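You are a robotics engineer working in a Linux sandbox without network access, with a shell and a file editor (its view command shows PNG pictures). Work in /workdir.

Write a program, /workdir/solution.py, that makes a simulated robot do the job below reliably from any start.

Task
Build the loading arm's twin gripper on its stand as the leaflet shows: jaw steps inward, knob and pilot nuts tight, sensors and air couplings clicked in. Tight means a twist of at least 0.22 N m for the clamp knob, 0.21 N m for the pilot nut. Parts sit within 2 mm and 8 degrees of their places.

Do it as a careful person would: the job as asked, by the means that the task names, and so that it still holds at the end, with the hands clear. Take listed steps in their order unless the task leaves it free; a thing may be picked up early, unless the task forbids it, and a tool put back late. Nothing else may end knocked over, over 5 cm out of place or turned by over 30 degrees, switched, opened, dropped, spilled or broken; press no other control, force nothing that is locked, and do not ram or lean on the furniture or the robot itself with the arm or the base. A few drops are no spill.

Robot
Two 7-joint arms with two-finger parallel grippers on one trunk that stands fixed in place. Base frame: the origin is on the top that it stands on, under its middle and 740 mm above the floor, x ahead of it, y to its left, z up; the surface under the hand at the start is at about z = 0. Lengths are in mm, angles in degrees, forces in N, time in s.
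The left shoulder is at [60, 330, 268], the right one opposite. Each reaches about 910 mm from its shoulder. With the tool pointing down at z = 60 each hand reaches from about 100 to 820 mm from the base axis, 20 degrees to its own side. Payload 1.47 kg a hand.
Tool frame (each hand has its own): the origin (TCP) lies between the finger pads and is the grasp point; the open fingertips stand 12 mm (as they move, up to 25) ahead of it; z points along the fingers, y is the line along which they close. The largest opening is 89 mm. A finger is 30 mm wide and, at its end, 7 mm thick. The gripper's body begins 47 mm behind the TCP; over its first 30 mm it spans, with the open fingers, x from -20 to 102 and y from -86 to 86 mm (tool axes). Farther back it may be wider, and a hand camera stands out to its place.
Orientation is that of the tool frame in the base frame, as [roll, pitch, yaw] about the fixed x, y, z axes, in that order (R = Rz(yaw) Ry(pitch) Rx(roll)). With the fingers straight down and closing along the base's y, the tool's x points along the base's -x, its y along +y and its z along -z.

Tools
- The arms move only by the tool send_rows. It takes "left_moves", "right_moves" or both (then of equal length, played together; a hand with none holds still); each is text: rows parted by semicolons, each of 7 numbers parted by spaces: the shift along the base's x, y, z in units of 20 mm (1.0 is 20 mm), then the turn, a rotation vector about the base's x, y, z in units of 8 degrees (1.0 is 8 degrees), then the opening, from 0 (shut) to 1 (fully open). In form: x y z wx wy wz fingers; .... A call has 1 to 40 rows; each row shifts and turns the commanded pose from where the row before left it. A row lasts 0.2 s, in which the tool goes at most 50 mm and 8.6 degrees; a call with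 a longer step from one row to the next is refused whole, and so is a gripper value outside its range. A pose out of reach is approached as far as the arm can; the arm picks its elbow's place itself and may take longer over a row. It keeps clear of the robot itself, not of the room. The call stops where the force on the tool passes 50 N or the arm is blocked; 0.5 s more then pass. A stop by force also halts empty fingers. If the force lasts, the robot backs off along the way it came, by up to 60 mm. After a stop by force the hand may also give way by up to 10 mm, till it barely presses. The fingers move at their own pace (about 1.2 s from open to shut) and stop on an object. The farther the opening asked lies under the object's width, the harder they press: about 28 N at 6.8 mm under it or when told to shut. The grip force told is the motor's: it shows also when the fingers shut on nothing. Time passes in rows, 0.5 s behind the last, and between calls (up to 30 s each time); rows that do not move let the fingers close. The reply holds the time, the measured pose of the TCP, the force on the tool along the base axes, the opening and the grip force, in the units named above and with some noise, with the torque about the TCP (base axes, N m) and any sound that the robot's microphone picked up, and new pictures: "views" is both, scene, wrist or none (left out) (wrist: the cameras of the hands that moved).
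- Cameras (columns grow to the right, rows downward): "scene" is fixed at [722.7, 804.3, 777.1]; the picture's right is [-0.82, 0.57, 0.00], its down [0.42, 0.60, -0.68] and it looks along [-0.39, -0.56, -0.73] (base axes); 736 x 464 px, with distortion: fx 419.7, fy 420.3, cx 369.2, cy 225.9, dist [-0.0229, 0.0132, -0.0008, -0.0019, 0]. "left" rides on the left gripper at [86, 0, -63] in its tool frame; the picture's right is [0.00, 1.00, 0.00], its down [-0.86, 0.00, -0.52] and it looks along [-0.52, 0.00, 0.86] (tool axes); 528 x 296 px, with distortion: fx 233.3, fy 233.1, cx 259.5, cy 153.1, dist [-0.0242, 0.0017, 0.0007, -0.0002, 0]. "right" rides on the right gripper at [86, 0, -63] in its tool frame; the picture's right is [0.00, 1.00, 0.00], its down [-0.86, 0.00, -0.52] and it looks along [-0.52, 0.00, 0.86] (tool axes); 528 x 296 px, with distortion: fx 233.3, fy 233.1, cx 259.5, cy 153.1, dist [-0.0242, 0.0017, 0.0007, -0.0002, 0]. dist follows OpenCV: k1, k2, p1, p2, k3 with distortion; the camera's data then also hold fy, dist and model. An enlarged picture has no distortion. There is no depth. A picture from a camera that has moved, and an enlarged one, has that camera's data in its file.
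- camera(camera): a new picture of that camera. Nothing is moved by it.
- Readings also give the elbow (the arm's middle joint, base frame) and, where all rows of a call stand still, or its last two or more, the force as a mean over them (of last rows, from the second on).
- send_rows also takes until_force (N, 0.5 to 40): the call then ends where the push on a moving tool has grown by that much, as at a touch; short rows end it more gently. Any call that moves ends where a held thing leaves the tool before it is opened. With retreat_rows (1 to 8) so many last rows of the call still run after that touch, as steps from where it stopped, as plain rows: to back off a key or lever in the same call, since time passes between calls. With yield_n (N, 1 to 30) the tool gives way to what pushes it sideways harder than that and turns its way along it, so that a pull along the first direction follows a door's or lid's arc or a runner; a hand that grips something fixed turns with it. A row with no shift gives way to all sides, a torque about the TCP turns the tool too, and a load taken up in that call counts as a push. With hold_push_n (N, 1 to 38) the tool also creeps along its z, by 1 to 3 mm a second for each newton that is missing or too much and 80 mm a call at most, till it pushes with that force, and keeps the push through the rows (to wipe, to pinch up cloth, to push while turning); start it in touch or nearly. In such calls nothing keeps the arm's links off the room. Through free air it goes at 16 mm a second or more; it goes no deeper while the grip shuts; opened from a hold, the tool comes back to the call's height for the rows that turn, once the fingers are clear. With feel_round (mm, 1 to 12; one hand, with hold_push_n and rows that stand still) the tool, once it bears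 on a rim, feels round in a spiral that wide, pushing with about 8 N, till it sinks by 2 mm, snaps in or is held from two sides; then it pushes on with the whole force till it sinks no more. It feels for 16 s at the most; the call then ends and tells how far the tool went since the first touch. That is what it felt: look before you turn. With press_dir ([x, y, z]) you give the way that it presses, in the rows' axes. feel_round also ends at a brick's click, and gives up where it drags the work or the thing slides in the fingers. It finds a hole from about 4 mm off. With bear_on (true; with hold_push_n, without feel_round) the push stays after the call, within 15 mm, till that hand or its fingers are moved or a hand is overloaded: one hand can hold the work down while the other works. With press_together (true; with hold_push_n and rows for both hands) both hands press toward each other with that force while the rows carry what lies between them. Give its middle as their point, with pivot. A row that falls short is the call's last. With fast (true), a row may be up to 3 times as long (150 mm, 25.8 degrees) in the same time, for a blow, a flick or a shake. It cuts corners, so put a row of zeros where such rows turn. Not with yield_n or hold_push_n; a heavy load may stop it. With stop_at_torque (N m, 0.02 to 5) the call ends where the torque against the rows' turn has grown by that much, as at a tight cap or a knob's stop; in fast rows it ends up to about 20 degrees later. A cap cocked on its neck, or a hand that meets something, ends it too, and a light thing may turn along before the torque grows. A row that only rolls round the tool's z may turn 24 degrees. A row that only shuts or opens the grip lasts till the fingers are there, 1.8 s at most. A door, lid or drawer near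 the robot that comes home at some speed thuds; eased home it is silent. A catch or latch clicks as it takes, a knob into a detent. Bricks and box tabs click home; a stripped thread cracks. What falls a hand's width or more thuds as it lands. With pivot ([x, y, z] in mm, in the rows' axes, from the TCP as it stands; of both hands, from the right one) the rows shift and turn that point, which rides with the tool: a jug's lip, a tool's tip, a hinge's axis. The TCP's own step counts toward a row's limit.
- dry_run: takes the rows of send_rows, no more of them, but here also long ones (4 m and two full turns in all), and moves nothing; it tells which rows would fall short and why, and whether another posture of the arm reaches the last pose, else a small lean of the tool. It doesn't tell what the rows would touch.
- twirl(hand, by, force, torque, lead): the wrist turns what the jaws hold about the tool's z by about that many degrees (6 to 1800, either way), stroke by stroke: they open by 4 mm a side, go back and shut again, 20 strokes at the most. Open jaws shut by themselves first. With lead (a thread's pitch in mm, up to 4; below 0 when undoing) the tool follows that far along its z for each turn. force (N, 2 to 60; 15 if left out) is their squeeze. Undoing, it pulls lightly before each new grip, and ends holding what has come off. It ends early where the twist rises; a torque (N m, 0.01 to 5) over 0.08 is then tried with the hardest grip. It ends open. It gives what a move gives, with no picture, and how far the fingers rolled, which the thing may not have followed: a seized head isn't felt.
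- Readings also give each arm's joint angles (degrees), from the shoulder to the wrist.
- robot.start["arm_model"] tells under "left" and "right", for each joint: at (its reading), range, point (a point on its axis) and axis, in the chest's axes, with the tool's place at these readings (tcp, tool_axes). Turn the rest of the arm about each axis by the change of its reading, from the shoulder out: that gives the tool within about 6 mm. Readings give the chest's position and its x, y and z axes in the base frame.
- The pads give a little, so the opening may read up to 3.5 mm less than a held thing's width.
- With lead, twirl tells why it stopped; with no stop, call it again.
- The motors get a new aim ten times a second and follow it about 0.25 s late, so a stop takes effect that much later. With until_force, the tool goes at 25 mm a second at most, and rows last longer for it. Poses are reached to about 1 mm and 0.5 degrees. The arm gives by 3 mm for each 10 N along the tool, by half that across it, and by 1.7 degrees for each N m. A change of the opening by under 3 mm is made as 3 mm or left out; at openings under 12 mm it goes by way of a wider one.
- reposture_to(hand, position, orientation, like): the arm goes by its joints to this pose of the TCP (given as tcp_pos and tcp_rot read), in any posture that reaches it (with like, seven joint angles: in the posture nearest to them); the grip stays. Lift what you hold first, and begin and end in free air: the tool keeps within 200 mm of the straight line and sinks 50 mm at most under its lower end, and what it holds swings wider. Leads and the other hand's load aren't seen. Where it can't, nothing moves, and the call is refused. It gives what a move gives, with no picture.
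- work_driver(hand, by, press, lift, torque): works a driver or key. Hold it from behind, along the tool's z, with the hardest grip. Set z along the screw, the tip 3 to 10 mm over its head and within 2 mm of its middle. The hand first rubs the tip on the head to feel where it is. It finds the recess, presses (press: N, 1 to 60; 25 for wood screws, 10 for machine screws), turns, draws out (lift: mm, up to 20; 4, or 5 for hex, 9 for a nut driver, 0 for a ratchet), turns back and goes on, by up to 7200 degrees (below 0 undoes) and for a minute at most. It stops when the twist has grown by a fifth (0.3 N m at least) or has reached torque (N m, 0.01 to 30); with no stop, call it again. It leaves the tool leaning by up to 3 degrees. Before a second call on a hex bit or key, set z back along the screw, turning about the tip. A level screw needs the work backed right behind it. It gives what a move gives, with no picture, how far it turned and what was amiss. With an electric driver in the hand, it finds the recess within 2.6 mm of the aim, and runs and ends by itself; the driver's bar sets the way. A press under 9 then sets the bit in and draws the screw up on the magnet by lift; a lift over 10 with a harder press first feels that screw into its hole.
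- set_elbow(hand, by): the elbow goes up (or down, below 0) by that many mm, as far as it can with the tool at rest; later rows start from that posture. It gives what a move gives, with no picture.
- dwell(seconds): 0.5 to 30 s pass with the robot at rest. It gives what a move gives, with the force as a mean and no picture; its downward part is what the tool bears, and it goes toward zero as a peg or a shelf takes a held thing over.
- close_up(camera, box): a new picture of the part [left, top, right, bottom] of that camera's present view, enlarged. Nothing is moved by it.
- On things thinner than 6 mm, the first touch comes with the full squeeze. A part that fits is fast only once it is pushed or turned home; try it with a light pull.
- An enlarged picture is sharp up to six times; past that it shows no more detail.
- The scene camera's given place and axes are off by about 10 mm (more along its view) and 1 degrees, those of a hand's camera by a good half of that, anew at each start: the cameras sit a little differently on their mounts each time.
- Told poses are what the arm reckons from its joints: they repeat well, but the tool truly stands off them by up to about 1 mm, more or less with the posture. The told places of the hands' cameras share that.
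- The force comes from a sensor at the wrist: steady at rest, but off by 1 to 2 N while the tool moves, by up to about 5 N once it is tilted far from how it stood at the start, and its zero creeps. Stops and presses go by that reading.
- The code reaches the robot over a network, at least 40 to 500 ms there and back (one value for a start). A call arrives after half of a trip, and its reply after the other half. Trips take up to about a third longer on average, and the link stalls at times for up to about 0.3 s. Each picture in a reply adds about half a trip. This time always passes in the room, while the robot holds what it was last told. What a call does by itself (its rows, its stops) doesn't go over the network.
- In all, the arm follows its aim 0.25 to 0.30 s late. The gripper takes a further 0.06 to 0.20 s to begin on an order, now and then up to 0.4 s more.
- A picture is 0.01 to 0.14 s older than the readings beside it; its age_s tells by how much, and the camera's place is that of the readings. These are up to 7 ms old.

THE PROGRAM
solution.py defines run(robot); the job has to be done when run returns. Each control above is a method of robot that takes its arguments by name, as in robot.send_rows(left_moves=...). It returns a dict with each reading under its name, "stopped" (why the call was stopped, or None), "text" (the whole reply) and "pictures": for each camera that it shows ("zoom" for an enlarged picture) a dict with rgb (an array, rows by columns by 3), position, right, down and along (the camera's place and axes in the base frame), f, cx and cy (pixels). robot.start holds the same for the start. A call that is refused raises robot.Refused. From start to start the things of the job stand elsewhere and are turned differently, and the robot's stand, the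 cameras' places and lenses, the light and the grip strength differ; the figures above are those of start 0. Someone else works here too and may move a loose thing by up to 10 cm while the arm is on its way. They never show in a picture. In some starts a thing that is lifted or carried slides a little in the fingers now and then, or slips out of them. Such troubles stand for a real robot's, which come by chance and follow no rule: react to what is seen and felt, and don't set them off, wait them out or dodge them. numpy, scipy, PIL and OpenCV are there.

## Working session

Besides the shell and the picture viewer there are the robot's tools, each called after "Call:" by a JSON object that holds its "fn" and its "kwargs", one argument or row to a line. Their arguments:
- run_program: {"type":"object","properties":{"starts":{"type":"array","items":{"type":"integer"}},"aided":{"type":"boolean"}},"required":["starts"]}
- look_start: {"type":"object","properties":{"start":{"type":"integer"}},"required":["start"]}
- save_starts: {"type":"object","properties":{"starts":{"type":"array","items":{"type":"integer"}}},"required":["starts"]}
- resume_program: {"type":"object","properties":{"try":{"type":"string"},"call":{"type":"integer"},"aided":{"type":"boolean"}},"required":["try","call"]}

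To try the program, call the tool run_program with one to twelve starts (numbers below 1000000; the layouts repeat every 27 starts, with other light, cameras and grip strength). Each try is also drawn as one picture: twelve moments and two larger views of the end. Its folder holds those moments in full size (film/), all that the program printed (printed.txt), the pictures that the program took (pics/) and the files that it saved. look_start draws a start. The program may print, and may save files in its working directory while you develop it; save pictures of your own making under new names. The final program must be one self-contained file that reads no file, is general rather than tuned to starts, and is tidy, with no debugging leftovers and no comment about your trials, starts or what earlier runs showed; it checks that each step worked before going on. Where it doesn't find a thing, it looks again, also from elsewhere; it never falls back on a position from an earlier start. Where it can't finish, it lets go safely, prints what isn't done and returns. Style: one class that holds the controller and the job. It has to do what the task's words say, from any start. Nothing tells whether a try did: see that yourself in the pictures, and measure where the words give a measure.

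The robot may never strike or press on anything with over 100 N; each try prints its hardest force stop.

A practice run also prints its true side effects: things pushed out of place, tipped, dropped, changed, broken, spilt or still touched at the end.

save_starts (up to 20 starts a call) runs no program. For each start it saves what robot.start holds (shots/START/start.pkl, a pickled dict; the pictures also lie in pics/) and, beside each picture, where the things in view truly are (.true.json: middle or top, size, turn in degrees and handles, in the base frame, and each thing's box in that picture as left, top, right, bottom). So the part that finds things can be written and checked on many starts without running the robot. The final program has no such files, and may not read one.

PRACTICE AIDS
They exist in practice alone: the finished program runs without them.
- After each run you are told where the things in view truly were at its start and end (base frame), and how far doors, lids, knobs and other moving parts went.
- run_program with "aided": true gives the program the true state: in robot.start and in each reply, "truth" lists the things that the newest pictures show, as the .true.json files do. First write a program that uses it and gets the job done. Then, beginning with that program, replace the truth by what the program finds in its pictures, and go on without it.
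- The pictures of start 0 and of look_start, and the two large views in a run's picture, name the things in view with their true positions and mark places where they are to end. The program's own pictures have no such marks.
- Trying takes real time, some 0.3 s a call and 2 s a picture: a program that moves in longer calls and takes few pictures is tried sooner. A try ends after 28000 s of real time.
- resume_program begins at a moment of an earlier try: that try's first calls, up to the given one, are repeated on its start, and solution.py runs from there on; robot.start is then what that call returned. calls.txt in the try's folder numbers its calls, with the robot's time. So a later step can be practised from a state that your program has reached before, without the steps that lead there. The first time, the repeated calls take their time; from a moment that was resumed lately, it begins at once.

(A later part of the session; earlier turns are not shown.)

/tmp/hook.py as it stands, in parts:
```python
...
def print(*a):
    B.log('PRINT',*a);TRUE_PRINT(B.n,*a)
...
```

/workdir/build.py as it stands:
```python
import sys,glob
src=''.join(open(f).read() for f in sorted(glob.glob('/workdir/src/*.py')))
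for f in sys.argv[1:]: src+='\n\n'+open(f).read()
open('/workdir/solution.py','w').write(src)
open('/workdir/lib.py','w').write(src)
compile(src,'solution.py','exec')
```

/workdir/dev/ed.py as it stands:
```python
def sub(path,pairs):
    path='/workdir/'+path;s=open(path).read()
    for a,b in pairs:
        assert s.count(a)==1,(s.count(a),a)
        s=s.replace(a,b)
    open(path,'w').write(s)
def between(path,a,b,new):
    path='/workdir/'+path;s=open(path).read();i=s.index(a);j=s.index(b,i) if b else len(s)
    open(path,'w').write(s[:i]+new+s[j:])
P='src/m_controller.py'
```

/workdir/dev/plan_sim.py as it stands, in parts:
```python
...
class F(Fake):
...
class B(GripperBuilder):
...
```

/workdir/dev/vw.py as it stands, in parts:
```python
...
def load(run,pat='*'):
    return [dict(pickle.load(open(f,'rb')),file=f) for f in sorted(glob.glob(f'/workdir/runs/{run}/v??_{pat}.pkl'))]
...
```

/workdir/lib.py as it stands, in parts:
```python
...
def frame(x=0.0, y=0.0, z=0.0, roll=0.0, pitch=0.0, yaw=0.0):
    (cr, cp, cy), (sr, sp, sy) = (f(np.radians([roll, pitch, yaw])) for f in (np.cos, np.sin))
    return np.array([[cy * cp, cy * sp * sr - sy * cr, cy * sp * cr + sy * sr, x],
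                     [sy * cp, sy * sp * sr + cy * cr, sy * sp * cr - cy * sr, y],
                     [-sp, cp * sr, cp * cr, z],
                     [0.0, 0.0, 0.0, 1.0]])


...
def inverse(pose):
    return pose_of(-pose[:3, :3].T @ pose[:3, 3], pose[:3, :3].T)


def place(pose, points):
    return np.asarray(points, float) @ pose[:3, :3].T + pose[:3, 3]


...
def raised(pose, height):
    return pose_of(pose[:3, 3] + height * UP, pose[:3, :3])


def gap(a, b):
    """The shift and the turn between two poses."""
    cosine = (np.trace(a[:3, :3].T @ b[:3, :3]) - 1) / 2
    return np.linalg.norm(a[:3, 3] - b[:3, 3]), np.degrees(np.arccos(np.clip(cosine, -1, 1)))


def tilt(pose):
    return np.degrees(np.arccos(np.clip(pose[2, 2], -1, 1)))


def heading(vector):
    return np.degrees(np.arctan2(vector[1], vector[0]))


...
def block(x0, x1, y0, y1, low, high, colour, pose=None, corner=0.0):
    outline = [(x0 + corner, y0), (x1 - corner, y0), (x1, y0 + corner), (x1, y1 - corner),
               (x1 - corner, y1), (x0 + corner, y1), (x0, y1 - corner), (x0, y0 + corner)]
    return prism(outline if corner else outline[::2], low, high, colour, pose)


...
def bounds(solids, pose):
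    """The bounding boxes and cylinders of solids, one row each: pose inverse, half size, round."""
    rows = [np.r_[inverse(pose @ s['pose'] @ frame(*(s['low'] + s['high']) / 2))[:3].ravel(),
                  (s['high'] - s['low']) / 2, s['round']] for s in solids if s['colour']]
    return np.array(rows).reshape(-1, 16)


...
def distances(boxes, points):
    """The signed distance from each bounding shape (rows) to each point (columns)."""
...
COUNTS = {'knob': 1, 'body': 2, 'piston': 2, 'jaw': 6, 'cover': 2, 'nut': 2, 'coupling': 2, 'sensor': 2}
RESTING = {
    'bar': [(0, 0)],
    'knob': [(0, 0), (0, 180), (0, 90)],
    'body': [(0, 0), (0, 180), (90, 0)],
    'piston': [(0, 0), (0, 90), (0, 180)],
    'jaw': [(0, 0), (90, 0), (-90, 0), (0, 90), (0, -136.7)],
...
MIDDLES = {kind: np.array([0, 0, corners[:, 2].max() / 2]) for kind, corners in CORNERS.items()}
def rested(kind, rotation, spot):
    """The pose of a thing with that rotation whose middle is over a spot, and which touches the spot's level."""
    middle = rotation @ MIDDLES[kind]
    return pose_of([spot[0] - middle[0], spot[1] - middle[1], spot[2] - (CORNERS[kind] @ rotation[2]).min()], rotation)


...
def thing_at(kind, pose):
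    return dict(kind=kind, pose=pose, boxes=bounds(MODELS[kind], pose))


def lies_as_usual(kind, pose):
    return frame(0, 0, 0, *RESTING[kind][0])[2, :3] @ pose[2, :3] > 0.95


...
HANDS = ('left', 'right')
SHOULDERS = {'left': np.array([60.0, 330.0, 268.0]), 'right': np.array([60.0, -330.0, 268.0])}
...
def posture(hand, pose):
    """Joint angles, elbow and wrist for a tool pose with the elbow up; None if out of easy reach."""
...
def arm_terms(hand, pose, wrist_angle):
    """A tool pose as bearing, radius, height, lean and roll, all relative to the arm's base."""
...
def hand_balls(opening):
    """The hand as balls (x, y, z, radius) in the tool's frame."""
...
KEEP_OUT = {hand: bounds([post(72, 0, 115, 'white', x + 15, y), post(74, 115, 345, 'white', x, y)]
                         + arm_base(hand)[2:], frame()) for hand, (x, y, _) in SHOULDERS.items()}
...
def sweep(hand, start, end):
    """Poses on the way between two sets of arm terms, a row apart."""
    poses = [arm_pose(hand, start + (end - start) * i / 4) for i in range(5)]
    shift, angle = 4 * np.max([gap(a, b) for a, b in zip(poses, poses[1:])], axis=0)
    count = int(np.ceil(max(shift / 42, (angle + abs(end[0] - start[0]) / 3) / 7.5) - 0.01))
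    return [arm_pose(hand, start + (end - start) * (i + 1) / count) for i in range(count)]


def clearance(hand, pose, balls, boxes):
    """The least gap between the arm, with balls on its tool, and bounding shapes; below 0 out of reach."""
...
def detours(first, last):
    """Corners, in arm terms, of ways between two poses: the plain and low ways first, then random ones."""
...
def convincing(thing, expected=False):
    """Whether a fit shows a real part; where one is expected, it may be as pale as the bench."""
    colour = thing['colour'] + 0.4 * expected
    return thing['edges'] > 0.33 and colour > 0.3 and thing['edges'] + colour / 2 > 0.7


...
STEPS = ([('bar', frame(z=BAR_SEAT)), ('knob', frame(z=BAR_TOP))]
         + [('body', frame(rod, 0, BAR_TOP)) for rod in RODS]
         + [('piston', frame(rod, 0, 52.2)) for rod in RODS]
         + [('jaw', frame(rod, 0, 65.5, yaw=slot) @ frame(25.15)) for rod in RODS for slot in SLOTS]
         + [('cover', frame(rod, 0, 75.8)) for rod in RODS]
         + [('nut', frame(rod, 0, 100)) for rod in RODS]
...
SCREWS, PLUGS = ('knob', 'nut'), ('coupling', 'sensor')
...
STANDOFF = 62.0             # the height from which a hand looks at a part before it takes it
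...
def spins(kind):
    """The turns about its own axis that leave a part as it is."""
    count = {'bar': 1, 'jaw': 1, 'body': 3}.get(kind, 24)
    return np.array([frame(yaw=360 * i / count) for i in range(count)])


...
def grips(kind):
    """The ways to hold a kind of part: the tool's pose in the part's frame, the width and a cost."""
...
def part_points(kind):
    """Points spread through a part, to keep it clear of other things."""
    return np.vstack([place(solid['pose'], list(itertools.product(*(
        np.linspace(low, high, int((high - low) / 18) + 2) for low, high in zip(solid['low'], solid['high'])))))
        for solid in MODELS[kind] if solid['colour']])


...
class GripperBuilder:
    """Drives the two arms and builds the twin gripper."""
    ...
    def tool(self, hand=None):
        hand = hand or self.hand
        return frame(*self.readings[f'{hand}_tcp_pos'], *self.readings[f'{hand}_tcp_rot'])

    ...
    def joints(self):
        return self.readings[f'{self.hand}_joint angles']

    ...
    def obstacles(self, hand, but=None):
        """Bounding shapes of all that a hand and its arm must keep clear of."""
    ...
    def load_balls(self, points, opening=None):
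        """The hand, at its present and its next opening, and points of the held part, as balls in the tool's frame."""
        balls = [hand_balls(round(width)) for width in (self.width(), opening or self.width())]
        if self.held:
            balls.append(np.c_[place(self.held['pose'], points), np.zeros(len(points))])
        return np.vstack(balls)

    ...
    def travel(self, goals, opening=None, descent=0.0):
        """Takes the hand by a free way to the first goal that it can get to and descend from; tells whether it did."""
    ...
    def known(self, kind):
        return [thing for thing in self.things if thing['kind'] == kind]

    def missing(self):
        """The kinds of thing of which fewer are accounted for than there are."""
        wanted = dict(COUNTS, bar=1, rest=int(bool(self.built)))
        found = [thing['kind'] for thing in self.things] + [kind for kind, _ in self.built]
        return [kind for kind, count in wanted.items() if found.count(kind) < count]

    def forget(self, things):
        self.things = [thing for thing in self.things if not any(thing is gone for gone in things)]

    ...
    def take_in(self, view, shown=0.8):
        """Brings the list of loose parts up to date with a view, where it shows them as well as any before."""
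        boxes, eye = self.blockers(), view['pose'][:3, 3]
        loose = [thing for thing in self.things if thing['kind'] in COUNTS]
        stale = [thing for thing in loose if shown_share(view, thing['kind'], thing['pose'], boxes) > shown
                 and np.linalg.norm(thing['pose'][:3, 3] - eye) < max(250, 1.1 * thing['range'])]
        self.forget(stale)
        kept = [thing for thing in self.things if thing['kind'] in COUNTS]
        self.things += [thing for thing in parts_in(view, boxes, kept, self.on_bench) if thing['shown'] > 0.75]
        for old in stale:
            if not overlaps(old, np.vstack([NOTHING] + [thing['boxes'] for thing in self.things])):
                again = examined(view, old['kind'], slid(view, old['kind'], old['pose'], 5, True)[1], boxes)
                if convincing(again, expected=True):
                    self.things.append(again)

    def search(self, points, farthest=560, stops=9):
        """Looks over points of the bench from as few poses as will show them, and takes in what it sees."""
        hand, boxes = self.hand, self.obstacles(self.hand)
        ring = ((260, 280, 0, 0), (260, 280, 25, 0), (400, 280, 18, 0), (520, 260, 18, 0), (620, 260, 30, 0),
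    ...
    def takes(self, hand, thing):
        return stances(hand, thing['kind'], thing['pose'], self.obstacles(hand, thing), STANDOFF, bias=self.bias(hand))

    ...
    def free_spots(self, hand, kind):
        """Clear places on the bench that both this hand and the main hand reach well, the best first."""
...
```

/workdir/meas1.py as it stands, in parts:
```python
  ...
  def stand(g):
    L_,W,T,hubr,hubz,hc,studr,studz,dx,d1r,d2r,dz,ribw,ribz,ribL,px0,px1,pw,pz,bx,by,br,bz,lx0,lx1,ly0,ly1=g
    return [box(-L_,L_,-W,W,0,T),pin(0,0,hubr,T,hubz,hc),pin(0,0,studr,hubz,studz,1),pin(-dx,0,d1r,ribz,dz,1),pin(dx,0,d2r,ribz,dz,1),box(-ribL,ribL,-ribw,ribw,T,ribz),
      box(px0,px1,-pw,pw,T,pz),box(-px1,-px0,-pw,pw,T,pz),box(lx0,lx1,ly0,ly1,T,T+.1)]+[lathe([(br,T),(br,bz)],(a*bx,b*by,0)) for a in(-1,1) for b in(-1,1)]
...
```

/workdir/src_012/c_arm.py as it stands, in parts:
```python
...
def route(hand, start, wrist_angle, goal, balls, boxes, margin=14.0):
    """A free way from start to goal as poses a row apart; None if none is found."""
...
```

View /workdir/v/a.png

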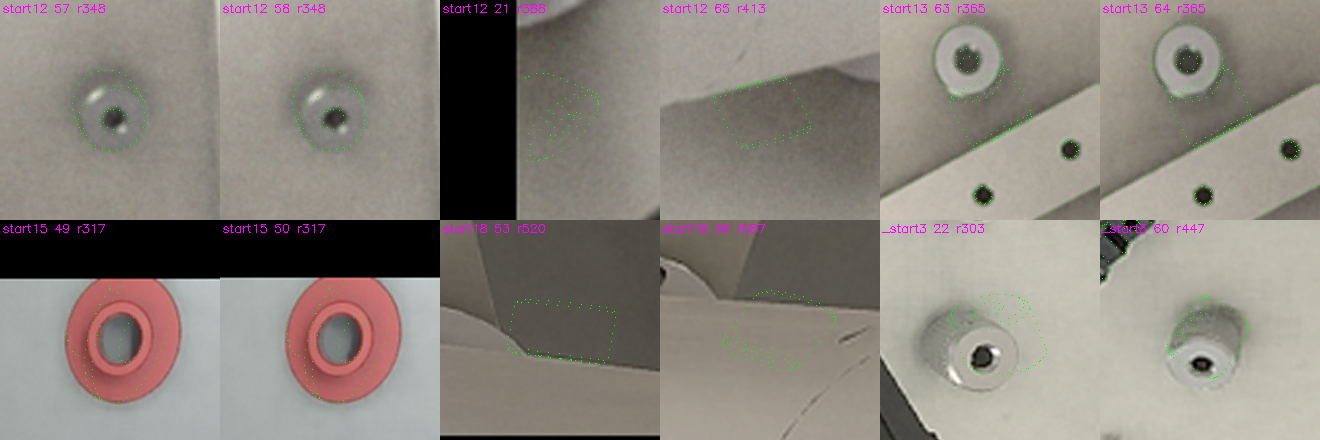

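```bash
cd /workdir && cat > /tmp/e3.py <<'EOF'
from ed import *
sub(P,[('''                if convincing(again, expected=True):
                    self.things.append(again)
''','''                if convincing(again, expected=True):
                    self.things.append(again)
        for kind in COUNTS:
            odd = [thing for thing in self.known(kind) if not lies_as_usual(kind, thing['pose'])]
            self.forget(sorted(odd, key=lambda thing: thing.get('edges', 1))[:max(self.surplus(kind), 0)])
'''),
('''    def missing(self):
        """The kinds of thing of which fewer are accounted for than there are."""
        wanted = dict(COUNTS, bar=1, rest=int(bool(self.built)))
        found = [thing['kind'] for thing in self.things] + [kind for kind, _ in self.built]
        return [kind for kind, count in wanted.items() if found.count(kind) < count]
''','''    def surplus(self, kind):
        """How many more things of a kind are accounted for than there are."""
        return len(self.known(kind)) + [built for built, _ in self.built].count(kind) - COUNTS.get(kind, 1)

    def missing(self):
        return [kind for kind in (*COUNTS, 'rest' if self.built else 'bar') if self.surplus(kind) < 0]
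''')])
EOF
./py /tmp/e3.py; ./py build.py
cat > dev/ps2.py <<'EOF'
# kinematic run of the whole job on surveyed worlds
from plan_sim import *
import os
def world2(n):
    run=[r for r in (f'014_start{n}',f'012_start{n}') if glob.glob(f'runs/{r}/state*.pk')][0]
    st=pickle.load(open(sorted(glob.glob(f'runs/{run}/state*.pk'),key=lambda f:int(f.split('state')[-1][:-3]))[0],'rb'))
    r=F(n);b=B(r);r.b=b;b.log=[]
    for k in('stand','bench','leaflet','main','side'): setattr(b,k,st[k])
    b.true_leaflet=b.leaflet;b.find_stand=lambda:None;b.things=list(st['things'])
    if not b.known('rest'): b.things.append(thing_at('rest',b.stand@frame(0,140)))
    for k in COUNTS:
        for t in b.known(k):
            if not lies_as_usual(k,t['pose']):
                s=b.surplus(k)>0;b.forget([t])
                if not s: b.things.append(thing_at(k,rested(k,frame(0,0,0,*RESTING[k][0])[:3,:3],place(t['pose'],MIDDLES[k])*[1,1,0])))
        if b.surplus(k)<0: b.things.append(thing_at(k,rested(k,frame(0,0,0,*RESTING[k][0])[:3,:3],b.free_spots(b.main,k)[0])))
    return b
def go(b,n):
    t0=time.time()
    try: b.run()
    except (Setback,SystemError) as e: print('FAIL',e,STEPS[len(b.built)%20][0],[(place(inverse(b.stand),t['pose'][:3,3]).round(),t['pose'][:2,3].round()) for t in b.known(STEPS[len(b.built)%20][0])])
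    print(n,b.main,'%.0fs cpu %.0fs sim'%(time.time()-t0,b.readings['t']),' '.join(b.log),flush=True)
    if len(b.built)<20: pickle.dump({k:v for k,v in b.__dict__.items() if k not in('robot','find_stand','start_pictures')},open(f'/tmp/fail{n}.pk','wb'))
def failed(n):
    r=F(int(str(n).split('_')[0]));b=B(r);r.b=b;b.__dict__.update(pickle.load(open(f'/tmp/fail{n}.pk','rb')));r.T={h:b.tool(h) for h in HANDS};r.r.update({k:v for k,v in b.readings.items() if k!='pictures'});return b
if __name__=='__main__':
    for n in map(int,sys.argv[1:]): go(world2(n),n)
EOF
ls runs/012_start{1,4,8,10}/state* 2>/dev/null | head -20; (./py dev/ps2.py 0 2 3 5 6 7 9 11 > /tmp/p1.txt 2>&1 &  ./py dev/ps2.py 12 13 14 15 16 17 18 19 > /tmp/p2.txt 2>&1 &) ; sleep 570; cat /tmp/p1.txt /tmp/p2.txt | grep -v built
```

```text
0 left 118s cpu 863s sim ba:27 kn*:54L30 kn:3 bo:9 bo:8 pi:23 pi:22 ja:23 ja:26 ja:51 ja*:53L19 ja:16 ja*:50L19 ja:14 ja*:61L19 ja:14 co:22 co:22 nu:14 nu*:51L10 nu:7 co*:129L3 co:91L63 ! co*:173L33 co:93L63 se*:116L3 se:85L63 se*:169L3 se:86L62
Not fitted: sensor.
FAIL  sensor [(array([ 58., -67.,   9.]), array([279., 276.]))]
2 left 98s cpu 728s sim ba:30 kn:12 bo:11 bo:12 pi:20 pi:21 ja:24 ja:25 ja:36 ja*:98L30 ja:15 ja*:45L10 ja:13 ja*:59L19 ja:13 co:22 co:21 nu:18 nu:19 co*:131L3 co:91L63 co*:209L36 co:94L63 se/S*:139L7 se:103L62
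Not fitted: jaw, cover, cover, nut, nut, coupling, coupling, sensor, sensor.
FAIL  jaw [(array([272., 394.,   0.]), array([ 838., -181.]))]
3 right 37s cpu 369s sim ba:37 kn*:43L19 kn:2 bo*:39L19 bo:2 bo*:48L19 bo:2 pi:23 pi:22 ja:21 ja:22 ja:23 ja:21 ja:27
Not fitted: nut, coupling, coupling, sensor, sensor.
FAIL  nut [(array([ 148., -168.,    0.]), array([145., 282.]))]
5 left 57s cpu 507s sim ba:29 kn:10 bo:9 bo:10 pi:24 pi:22 ja:24 ja:41 ja:54 ! ja*:90L30 ja:17 ja*:61L19 ja:15 ja*:96L30 ja:15 co:22 ! co*:46L10 co:14 nu:16
6 left 64s cpu 679s sim ba:29 kn:10 bo:9 bo:9 pi:24 pi:20 ja:21 ja:23 ja:24 ja:25 ja:25 ja:46 co:26 co*:45L10 co:14 nu:15 nu:20 co*:130L3 co:91L63 co*:132L3 co:92L63 se:112L52 se*:171L20 se:86L62
Setback: the jaw cannot be brought over its seat.
Setback: the jaw cannot be brought over its seat.
Setback: the jaw cannot be brought over its seat.
Setback: the jaw cannot be brought over its seat.
7 right 77s cpu 774s sim ba:25 kn*:34L10 kn:1 bo:10 bo*:45L19 bo:2 pi:24 pi:23 ja:22 ja:23 ja:24 ja:23 ja:27 ja:37 ! ja:25 ! ja:25 ! ja:25 ! ja:25 co:23 co:23 nu:14 nu:19 co:94L63 co*:135L6 co:92L63 se:89L52 se*:118L7 se:85L63
9 left 97s cpu 752s sim ba:27 kn:9 bo:11 bo*:31L10 bo:1 pi:23 pi:22 ja:19 ja:24 ja:23 ja*:50L19 ja:13 ja:38 ! ja*:88L30 ja:16 co:22 co*:64L19 co:16 nu:14 nu:19 co:96L63 co*:129L3 co:92L63 se*:118L3 se:85L62 se*:132L3 se:85L62
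12 left 101s cpu 701s sim ba:29 kn:11 bo:12 bo*:35L10 bo:1 pi:22 pi:21 ja:25 ja:25 ja:24 ja:26 ja:45 ja*:63L30 ja:18 co:25 co:22 nu:13 nu:18 co*:131L3 co:91L63 co*:136L6 co:93L63 se:80L62 se*:163L3 se:86L62
13 left 95s cpu 785s sim ba:28 kn:9 bo:10 bo:10 pi:23 pi:22 ja:23 ja:25 ja:24 ja*:69L10 ja:16 ja:31 ja*:55L19 ja:16 co:25 co:21 nu:16 nu:24 co*:129L3 co:91L63 co/S*:162L33 co:113L63 se*:127L3 se:84L62 se/S*:126L3 se:99L63
14 right 86s cpu 759s sim ba:25 kn:10 bo*:32L10 bo:1 bo*:49L19 bo:2 pi:23 pi:24 ja:23 ja:23 ja:26 ja*:63L19 ja:14 ja*:50L19 ja:13 ja*:82L10 ja:17 co:25 co:22 nu:13 nu:15 co:94L63 co:101L63 se*:114L3 se:84L63 se*:116L3 se:84L62
15 right 55s cpu 641s sim ba:25 kn:10 bo*:38L19 bo:2 bo*:48L19 bo:2 pi:24 pi:23 ja:21 ja:20 ja:23 ja:24 ja:21 ja:24 co:24 co:21 nu:14 nu:19 co*:134L3 co:93L63 co*:201L36 co:94L63 se:85L62 se:91L62
16 left 54s cpu 707s sim ba:28 kn*:57L30 kn:3 bo:9 bo:13 pi:23 pi:22 ja:22 ja:26 ja:25 ja:24 ja:44 ja*:71L30 ja:16 co:22 co:21 nu:15 nu:37 co:101L53 co/S*:139L6 co:108L63 se:91L62 se*:118L3 se:84L63
17 left 58s cpu 699s sim ba:30L10 kn:12 bo:11 bo:10 pi:24 pi:22 ja:22 ja:20 ja:22 ja:24 ja:24 ja*:60L30 ja:15 co:22 co:22 nu:15 nu:17 co*:129L3 co:91L63 co*:148L26 co:94L63 se*:117L3 se:85L63 se*:116L3 se:84L62
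18 left 85s cpu 733s sim ba:29L10 kn*:39L19 kn:2 bo:11 bo:9 pi:22 pi:21 ja:22 ja:23 ja:24 ja:41 ja:35 ! ja*:73L30 ja:16 co:23 co:21 nu:15 nu:19 co*:131L3 co:91L63 co*:133L3 co:92L63 se*:133L27 se:85L63 se*:119L7 se:85L63
```

```bash
cd /workdir && sleep 100; tail -2 /tmp/p1.txt; tail -2 /tmp/p2.txt; cat > dev/t9.py <<'EOF'
from ps2 import *
import lib
for n in sys.argv[1:]:
    b=failed(n);kind,seat=STEPS[len(b.built)]
    for t in b.known(kind):
        print(n,kind,place(inverse(b.stand),t['pose'][:3,3]).round(),t['pose'][:3,3].round(),'yaw rel',heading((inverse(b.stand)@t['pose'])[:,2 if kind in PLUGS else 0]).round())
        for hand in HANDS:
            b.hand=b.main
            least,ranked=b.takes(hand,t)
            ok=[(round(grips(kind)[g]['cost']+ranked(g)[0]['cost']),g) for g in range(len(least)) if least[g]<np.inf and ranked(g)]
            print('  ',hand,'dist',np.hypot(*(t['pose'][:3,3]-SHOULDERS[hand])[:2]).round(),'grips',(least<np.inf).sum(),'ok',len(ok),[(c,grips(kind)[g]['width'],round(180-tilt(ranked(g)[0]['tool']))) for c,g in sorted(ok)[:6]])
        print('  near',[(q['kind'],place(inverse(b.stand),q['pose'][:3,3]).round()) for q in b.things if gap(q['pose'],t['pose'])[0]<120 and q is not t],'leaflet',(inverse(b.stand)@b.leaflet)[:2,3].round())
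EOF
./py dev/t9.py 2 3 5
```

```text
FAIL  coupling [(array([174., 248.,   9.]), array([ 420., -101.]))]
11 left 110s cpu 633s sim ba:29 kn:10 bo:11 bo:8 pi:23 pi:23 ja:23 ja:26 ja:39 ja:32 ! ja*:62L30 ja:16 ja*:52L19 ja:16 co:25 co*:81L30 co:16 nu:15 ! ! nu*:71L10 nu:8 co/S*:141L3 co:113L63
The twin gripper is built.
18 left 85s cpu 733s sim ba:29L10 kn*:39L19 kn:2 bo:11 bo:9 pi:22 pi:21 ja:22 ja:23 ja:24 ja:41 ja:35 ! ja*:73L30 ja:16 co:23 co:21 nu:15 nu:19 co*:131L3 co:91L63 co*:133L3 co:92L63 se*:133L27 se:85L63 se*:119L7 se:85L63
2 sensor [ 58. -67.   9.] [279. 276.   9.] yaw rel 1.0
   left dist 226.0 grips 182 ok 0 []
   right dist 644.0 grips 182 ok 0 []
  near [] leaflet [ -6. 243.]
3 jaw [272. 394.   0.] [ 838. -181.   -0.] yaw rel -134.0
   left dist 931.0 grips 1872 ok 0 []
   right dist 792.0 grips 1872 ok 0 []
  near [] leaflet [  3. 242.]
5 nut [ 148. -168.    0.] [145. 282.   0.] yaw rel 135.0
   left dist 98.0 grips 111 ok 0 []
   right dist 618.0 grips 111 ok 0 []
  near [] leaflet [  1. 243.]
```

```bash
cd /workdir && cat > dev/t10.py <<'EOF'
from ps2 import *
import collections
def why(b,hand,t,rise=STANDOFF):
    kind=t['kind'];boxes=b.obstacles(hand,t);out=[];cnt=collections.Counter()
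    for g,grip in enumerate(grips(kind)):
        for sp in spins(kind):
            tool=t['pose']@sp@grip['pose'];lean=180-tilt(tool);w=grip['width']
            if lean>66 or abs(tool[2,1])>.139: continue
            cl=hand_balls(w)
            if (place(tool,cl[:,:3])[:,2]-1.25*cl[:,3]).min()<.9: cnt['bench']+=1;continue
            p=posture(hand,tool)
            if p is None: cnt['posture']+=1;continue
            balls=np.vstack([cl,hand_balls(w+5)]);R=[]
            for h in(0,rise):
                T=raised(tool,h);al=np.vstack([boxes,KEEP_OUT[hand]]);D=distances(al,place(T,balls[:,:3]))-balls[:,3];i,j=np.unravel_index(D.argmin(),D.shape)
                R.append((round(clearance(hand,T,balls,boxes),1),h,round(D.min(),1),al[i,12:15].round(),balls[j].round()))
            out.append((min(R,key=lambda r:r[0]),w,round(lean),p[0].round()))
    print(hand,dict(cnt),len(out))
    for o in sorted(out,key=lambda o:-o[0][0])[:5]: print('   ',o)
if __name__=='__main__':
  for n in sys.argv[1:]:
    b=failed(n);kind,seat=STEPS[len(b.built)];b.hand=b.main
    for t in b.known(kind):
        print(n,kind,place(inverse(b.stand),t['pose'][:3,3]).round(),t['pose'][:3,3].round())
        for hand in HANDS: why(b,hand,t)
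EOF
./py dev/t10.py 2 3 5 11
```

```text
2 sensor [ 58. -67.   9.] [279. 276.   9.]
left {'bench': 260, 'posture': 39} 27
    ((np.float64(-7.9), 0, np.float64(-7.9), array([7., 7., 2.]), array([-10.,  42., -58.,  11.])), 13, 43, array([ 58., -10.,   0., 174., -61.,  49., 158.]))
    ((np.float64(-8.0), 0, np.float64(-8.0), array([7., 7., 2.]), array([-10.,  42., -58.,  11.])), 13, 43, array([ 58., -10.,   0., 174., -61.,  49., 158.]))
    ((np.float64(-9.8), 0, np.float64(-9.8), array([ 9., 21.,  5.]), array([  0., -52., -46.,   8.])), 13, 7, array([  18.,  -22.,    0.,  178.,   13.,   28., -129.]))
    ((np.float64(-9.8), 0, np.float64(-9.8), array([ 9., 21.,  5.]), array([  0.,  52., -46.,   8.])), 13, 7, array([ 18., -22.,   0., 178.,  13.,  28.,  51.]))
    ((np.float64(-10.3), 0, np.float64(-10.3), array([ 9., 21.,  5.]), array([  0., -52., -46.,   8.])), 13, 27, array([   5.,  -10.,    0.,  166.,   29.,   46., -154.]))
right {'bench': 260, 'posture': 20} 46
    ((np.float64(-7.9), 0, np.float64(-7.9), array([7., 7., 2.]), array([-10.,  42., -58.,  11.])), 13, 43, array([  72.,   34.,    0.,  112., -107.,   19.,  128.]))
    ((np.float64(-8.0), 0, np.float64(-8.0), array([7., 7., 2.]), array([-10.,  42., -58.,  11.])), 13, 43, array([  72.,   34.,    0.,  112., -107.,   19.,  128.]))
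    ((np.float64(-9.2), 0, np.float64(-9.2), array([14., 14., 11.]), array([ 92.,   0., -79.,  23.])), 44, 6, array([ 72.,  42.,   0.,  90.,  -8.,  47., 121.]))
    ((np.float64(-9.8), 0, np.float64(-9.8), array([13.,  6.,  5.]), array([  0., -52., -46.,   8.])), 13, 23, array([  71.,   35.,    0.,  111.,  -36.,   17., -122.]))
    ((np.float64(-9.8), 0, np.float64(-9.8), array([ 9., 21.,  5.]), array([  0., -52., -46.,   8.])), 13, 7, array([  70.,   47.,    0.,   80.,    3.,   59., -157.]))
3 jaw [272. 394.   0.] [ 838. -181.   -0.]
left {'posture': 536, 'bench': 1336} 0
right {'posture': 477, 'bench': 1336} 59
    ((np.float64(-4.8), 0, np.float64(-4.8), array([219., 156.,   6.]), array([   0.,  -24., -110.,   33.])), 27, 60, array([   4.,   62.,    0.,   70.,   96.,   36., -121.]))
    ((np.float64(-4.9), 0, np.float64(-4.9), array([219., 156.,   6.]), array([   0.,  -24., -110.,   33.])), 27, 60, array([   4.,   63.,    0.,   70.,   96.,   36., -121.]))
    ((np.float64(-5.3), 0, np.float64(-5.3), array([219., 156.,   6.]), array([   0.,  -24., -110.,   33.])), 27, 50, array([   6.,   63.,    0.,   67.,   76.,   31., -102.]))
    ((np.float64(-5.3), 0, np.float64(-5.3), array([219., 156.,   6.]), array([   0.,  -24., -110.,   33.])), 27, 50, array([   6.,   62.,    0.,   67.,   76.,   31., -102.]))
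    ((np.float64(-5.8), 0, np.float64(-5.8), array([219., 156.,   6.]), array([   0.,   24., -110.,   33.])), 27, 40, array([  7.,  64.,   0.,  62.,  52.,  32., 101.]))
5 nut [ 148. -168.    0.] [145. 282.   0.]
left {'posture': 1122, 'bench': 1488} 54
    ((np.float64(-4.1), 0, np.float64(-4.1), array([162.,  29.,   6.]), array([ 92.,   0., -79.,  23.])), 27, 30, array([ 30., -19.,   0., 175.,  -0.,  54.,  -0.]))
    ((np.float64(-6.1), 0, np.float64(-6.1), array([72., 72., 58.]), array([-14., -22.,  24.,   1.])), 27, 30, array([ 22., -19.,   0., 175.,   4.,  54.,   4.]))
    ((np.float64(-7.1), 0, np.float64(-7.1), array([162.,  29.,   6.]), array([ 92.,   0., -79.,  23.])), 27, 30, array([ 38., -20.,   0., 175.,  -5.,  54.,  -4.]))
    ((np.float64(-8.2), 0, np.float64(-8.2), array([72., 72., 58.]), array([-14.,  22.,  24.,   1.])), 27, 30, array([ 46., -21.,   0., 176.,  -9.,  54.,  -8.]))
    ((np.float64(-8.7), 0, np.float64(-8.7), array([72., 72., 58.]), array([-14., -14.,  24.,   1.])), 27, 40, array([ 30.,  -8.,   0., 168.,  -0.,  60.,  -0.]))
right {'posture': 283, 'bench': 1488} 893
    ((np.float64(-6.7), 62.0, np.float64(-6.7), array([116., 116.,  70.]), array([-42.,   8., -95.,  17.])), 27, 30, array([74., 40.,  0., 98., 45., 44., 70.]))
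    ((np.float64(-8.3), 62.0, np.float64(-8.3), array([116., 116.,  70.]), array([ -42.,   -8., -110.,   17.])), 27, 30, array([72., 45.,  0., 89., 38., 55., 63.]))
    ((np.float64(-8.5), 62.0, np.float64(-8.5), array([116., 116.,  70.]), array([ -42.,    8., -110.,   17.])), 27, 30, array([ 76.,  36.,   0., 105.,  52.,  33.,  78.]))
    ((np.float64(-8.7), 0, np.float64(-8.7), array([72., 72., 58.]), array([-14., -14.,  24.,   1.])), 27, 40, array([71., 41.,  0., 98., 57., 49., 59.]))
    ((np.float64(-8.9), 0, np.float64(-8.9), array([72., 72., 58.]), array([-14., -14.,  24.,   1.])), 27, 40, array([71., 41.,  0., 98., 57., 49., 59.]))
11 coupling [174. 248.   9.] [ 420. -101.    9.]
left {'bench': 211, 'posture': 23} 46
    ((np.float64(-2.2), 62.0, np.float64(-2.2), array([219., 156.,   6.]), array([ 14., -15.,  24.,   1.])), 13, 56, array([ 67.,  43.,   0., 102., -66.,  65., 140.]))
    ((np.float64(-2.5), 62.0, np.float64(-2.5), array([219., 156.,   6.]), array([ 14., -15.,  24.,   1.])), 13, 56, array([ 67.,  43.,   0., 102., -66.,  65., 140.]))
    ((np.float64(-3.3), 62.0, np.float64(-3.3), array([219., 156.,   6.]), array([ 14., -15.,  24.,   1.])), 13, 46, array([ 63.,  39.,   0., 104., -60.,  57., 134.]))
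    ((np.float64(-4.0), 62.0, np.float64(-4.0), array([219., 156.,   6.]), array([ 14., -15.,  24.,   1.])), 13, 46, array([ 63.,  38.,   0., 104., -60.,  57., 133.]))
    ((np.float64(-4.0), 62.0, np.float64(-4.0), array([219., 156.,   6.]), array([-14.,  15.,  11.,   1.])), 13, 27, array([ 55.,  34.,   0., 107., -41.,  43., -67.]))
right {'bench': 211, 'posture': 28} 41
    ((np.float64(-10.3), 62.0, np.float64(-10.3), array([219., 156.,   6.]), array([   0.,   24., -140.,   38.])), 38, 35, array([  18.,   23.,    0.,  125.,   46.,   51., -133.]))
    ((np.float64(-11.0), 62.0, np.float64(-11.0), array([219., 156.,   6.]), array([   0.,   24., -140.,   38.])), 38, 35, array([  18.,   23.,    0.,  125.,   46.,   51., -133.]))
    ((np.float64(-13.6), 0, np.float64(-13.6), array([219., 156.,   6.]), array([  0.,  65., -56.,   8.])), 38, 40, array([ 48.,  28.,   0., 118., -42.,  61., -41.]))
    ((np.float64(-13.8), 0, np.float64(-13.8), array([219., 156.,   6.]), array([  0.,  65., -56.,   8.])), 38, 40, array([ 48.,  28.,   0., 118., -42.,  61., -41.]))
    ((np.float64(-14.8), 62.0, np.float64(-14.8), array([219., 156.,   6.]), array([ 92.,   0., -79.,  23.])), 13, 6, array([ 32.,  16.,   0., 136.,  -2.,  21.,   6.]))
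```

```bash
cd /workdir && cat > dev/t11.py <<'EOF'
from ps2 import *
import lib
class Stop(BaseException):pass
def trav(s,g,*a,**k):
    r=GripperBuilder.travel(s,g,*a,**k)
    if not r:
        hand=s.hand;boxes=s.obstacles(hand);balls=s.load_balls(s.held and part_points(s.held['kind']),a[0] if a else None)
        al=np.vstack([boxes,KEEP_OUT[hand],bounds([block(-2000, 2000, -2000, 2000, -50, 47, 'white')], frame())])
        print('NOWAY',STEPS[len(s.built)][0],'held' if s.held else '',a)
        for T in(s.aim[hand],g[0]):
            D=distances(al,place(T,balls[:,:3]))-balls[:,3];i,j=np.unravel_index(D.argmin(),D.shape);p=posture(hand,T)
            print('   ',T[:3,3].round(),p and p[0].round(),'room %.1f %.1f'%(clearance(hand,T,balls,boxes),D.min()),al[i,12:15].round(),balls[j].round(),flush=True)
    return r
B.travel=trav
for n in map(int,sys.argv[1:]): go(world2(n),n)
EOF
./py dev/t11.py 7 > /tmp/p1.txt & ./py dev/t11.py 5 > /tmp/p2.txt; wait; cut -c1-200 /tmp/p1.txt | head -24; cut -c1-200 /tmp/p2.txt
```

```text
NOWAY jaw held ()
    [ 722. -242.  108.] [  8.  46.   0.  69.  -0.  65. -56.] room 15.2 15.2 [219. 156.   6.] [ 10. -42. -58.  11.]
    [ 439. -369.  138.] [  -6.   -9.    0.  143.   -0.   46. -111.] room 5.5 5.5 [ 8.  8. 11.] [30. -6. 40.  0.]
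Setback: the jaw cannot be brought over its seat.
NOWAY jaw held ()
    [ 722. -242.  106.] [  8.  47.   0.  69.  -0.  64. -56.] room 14.7 14.7 [219. 156.   6.] [ 10. -42. -58.  11.]
    [ 439. -369.  138.] [  -6.   -9.    0.  143.   -0.   46. -111.] room 5.5 5.5 [ 8.  8. 11.] [30. -6. 40.  0.]
Setback: the jaw cannot be brought over its seat.
NOWAY jaw held ()
    [ 722. -242.  104.] [  8.  47.   0.  69.  -0.  64. -56.] room 14.0 14.0 [219. 156.   6.] [ 10. -42. -58.  11.]
    [ 439. -369.  138.] [  -6.   -9.    0.  143.   -0.   46. -111.] room 5.7 5.7 [ 8.  8. 11.] [30.  6. 40.  0.]
Setback: the jaw cannot be brought over its seat.
NOWAY jaw held ()
    [ 722. -242.  102.] [  8.  47.   0.  69.  -0.  64. -56.] room 13.7 13.7 [219. 156.   6.] [ 10. -42. -58.  11.]
    [ 439. -369.  138.] [  -6.   -9.    0.  143.   -0.   46. -111.] room 5.7 5.7 [ 8.  8. 11.] [30.  6. 40.  0.]
Setback: the jaw cannot be brought over its seat.
The twin gripper is built.
7 right 151s cpu 774s sim ba:25 kn*:34L10 kn:1 bo:10 bo*:45L19 bo:2 pi:24 pi:23 ja:22 ja:23 ja:24 ja:23 ja:27 ja:37 ja:25 ja:25 ja:25 ja:25 co:23 co:23 nu:14 nu:19 co:94L63 co*:135L6 co:92L63 se:89L52
NOWAY jaw  (89.0, 62.0)
    [386. 317. 150.] [   2.  -22.    0.  152.    0.   50. -163.] room 29.9 29.9 [ 4.  4. 37.] [-14. -12.  24.   1.]
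    [ 48. -78.  96.] [ 79.  10.   0. 130.  32.  59.  43.] room -10.9 -10.9 [157.  32.  38.] [ -6. -54.  -1.   4.]
NOWAY cover  (89.0, 62.0)
    [428. 328. 184.] [  0. -16.   0. 141.   0.  55. -15.] room 48.4 48.4 [ 4.  4. 37.] [ 3. 19. 23.  1.]
    [780. 263.  97.] [ 6. 52.  0. 64. -1. 54.  6.] room -2.8 -2.8 [219. 156.   6.] [  0.  80. -72.   8.]
Not fitted: nut, coupling, coupling, sensor, sensor.
FAIL  nut [(array([ 148., -168.,    0.]), array([145., 282.]))]
5 left 116s cpu 507s sim ba:29 kn:10 bo:9 bo:10 pi:24 pi:22 ja:24 ja:41 ja:54 ja*:90L30 ja:17 ja*:61L19 ja:15 ja*:96L30 ja:15 co:22 co*:46L10 co:14 nu:16
```

```bash
cd /workdir && cat > dev/t12.py <<'EOF'
from ps2 import *
import lib
def trav(s,g,*a,**k):
    r=GripperBuilder.travel(s,g,*a,**k)
    if not r:
        hand=s.hand;balls=s.load_balls(s.held and part_points(s.held['kind']),a[0] if a else None)
        boxes=np.vstack([s.obstacles(hand),bounds([block(-2000, 2000, -2000, 2000, -50, 47, 'white')], frame())])
        pickle.dump((hand,s.aim[hand],s.joints()[6],g[0],balls,boxes),open('/tmp/route.pk','wb'));os._exit(0)
    return r
B.travel=trav
go(world2(7),7)
EOF
./py dev/t12.py; cat > dev/t13.py <<'EOF'
from vw import *
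hand,start,j7,goal,balls,boxes=pickle.load(open('/tmp/route.pk','rb'))
al=np.vstack([boxes,KEEP_OUT[hand]])
for corners in list(detours(arm_terms(hand,start,j7),arm_terms(hand,goal,posture(hand,goal)[0][6])))[16:31:2]:
    poses=[p for a,b in zip(corners,corners[1:]) for p in sweep(hand,a,b)]
    print(np.array(corners)[1:-1].round().tolist());print('  ',[round(clearance(hand,p,balls,boxes)) for p in poses])
    T=min(poses[:-3],key=lambda p:clearance(hand,p,balls,boxes));D=distances(al,place(T,balls[:,:3]))-balls[:,3];i,j=np.unravel_index(D.argmin(),D.shape);print('  ',T[:3,3].round(),D.min().round(),al[i,12:15].round(),balls[j].round())
EOF
./py dev/t13.py
```

```text
[[8.0, 667.0, 208.0, -0.0, -0.0, 56.0], [8.0, 667.0, 208.0, -0.0, -0.0, 56.0], [-6.0, 381.0, 208.0, 0.0, 0.0, 111.0], [-6.0, 381.0, 208.0, 0.0, 0.0, 111.0]]
   [15, 6, 12, 14, 48, 86, 120, 111, 87, 63, 54, 21, 6]
   [ 722. -242.  175.] 6.0 [219. 156.   6.] [ 92.   0. -79.  23.]
[[8.0, 667.0, 208.0, -0.0, -0.0, 56.0], [8.0, 480.0, 208.0, -0.0, -0.0, 56.0], [-6.0, 381.0, 208.0, 0.0, 0.0, 111.0], [-6.0, 381.0, 208.0, 0.0, 0.0, 111.0]]
   [15, 6, 12, 1, 27, 54, 82, 110, 99, 88, 81, 71, 62, 55, 54, 21, 6]
   [ 684. -247.  208.] 1.0 [219. 156.   6.] [ 92.   0. -79.  23.]
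[[8.0, 667.0, 171.0, -0.0, -0.0, 56.0], [8.0, 250.0, 208.0, -0.0, -0.0, 56.0], [-6.0, 250.0, 208.0, 0.0, 0.0, 111.0], [-6.0, 381.0, 200.0, 0.0, 0.0, 111.0]]
   [16, 7, -13, 18, 51, 84, 85, 68, 62, 67, 80, 76, 79, 82, 86, 91, 96, 101, 107, 87, 71, 52, 47, 18, 6]
   [ 680. -248.  175.] -13.0 [219. 156.   6.] [ 92.   0. -79.  23.]
[[8.0, 667.0, 258.0, -0.0, -0.0, 56.0], [8.0, 600.0, 258.0, -0.0, -0.0, 56.0], [-6.0, 381.0, 258.0, 0.0, 0.0, 111.0], [-6.0, 381.0, 258.0, 0.0, 0.0, 111.0]]
   [14, 5, 19, 48, 45, 55, 83, 118, 154, 142, 122, 108, 104, 64, 25, 6]
   [ 722. -242.  183.] 5.0 [219. 156.   6.] [ 92.   0. -79.  23.]
[[8.0, 667.0, 198.0, -0.0, -0.0, 56.0], [8.0, 360.0, 258.0, -0.0, -0.0, 56.0], [-6.0, 360.0, 258.0, 0.0, 0.0, 111.0], [-6.0, 381.0, 228.0, 0.0, 0.0, 111.0]]
   [16, 7, 7, 0, 31, 63, 95, 127, 119, 112, 112, 108, 106, 104, 104, 104, 104, 104, 74, 45, 17, 6]
   [ 683. -247.  206.] 0.0 [219. 156.   6.] [ 92.   0. -79.  23.]
[[8.0, 667.0, 333.0, -0.0, -0.0, 56.0], [8.0, 667.0, 338.0, -0.0, -0.0, 56.0], [-6.0, 381.0, 338.0, 0.0, 0.0, 111.0], [-6.0, 381.0, 338.0, 0.0, 0.0, 111.0]]
   [14, 5, 20, 48, -1, -1, -1, 97, 125, 156, 188, 214, 197, 187, 184, 144, 104, 64, 25, 6]
   [ 722. -242.  296.] 56.0 [219. 156.   6.] [30. -6. 40.  0.]
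[[8.0, 667.0, 228.0, -0.0, -0.0, 56.0], [8.0, 480.0, 338.0, -0.0, -0.0, 56.0], [-6.0, 381.0, 338.0, 0.0, 0.0, 111.0], [-6.0, 381.0, 258.0, 0.0, 0.0, 111.0]]
   [13, 5, 25, 34, 59, 88, 119, 150, 182, 200, 201, 194, 189, 186, 184, 184, 144, 104, 64, 25, 6]
   [ 722. -242.  188.] 5.0 [219. 156.   6.] [ 92.   0. -79.  23.]
[[8.0, 667.0, 171.0, -0.0, -0.0, 56.0], [8.0, 250.0, 338.0, -0.0, -0.0, 56.0], [-6.0, 250.0, 338.0, 0.0, 0.0, 111.0], [-6.0, 381.0, 200.0, 0.0, 0.0, 111.0]]
   [16, 7, -9, 24, 60, 95, 131, 137, 136, 145, 162, 166, 133, 128, 125, 123, 122, 122, 124, 126, 147, 143, 108, 75, 47, 18, 6]
   [ 684. -247.  186.] -9.0 [219. 156.   6.] [ 92.   0. -79.  23.]
```

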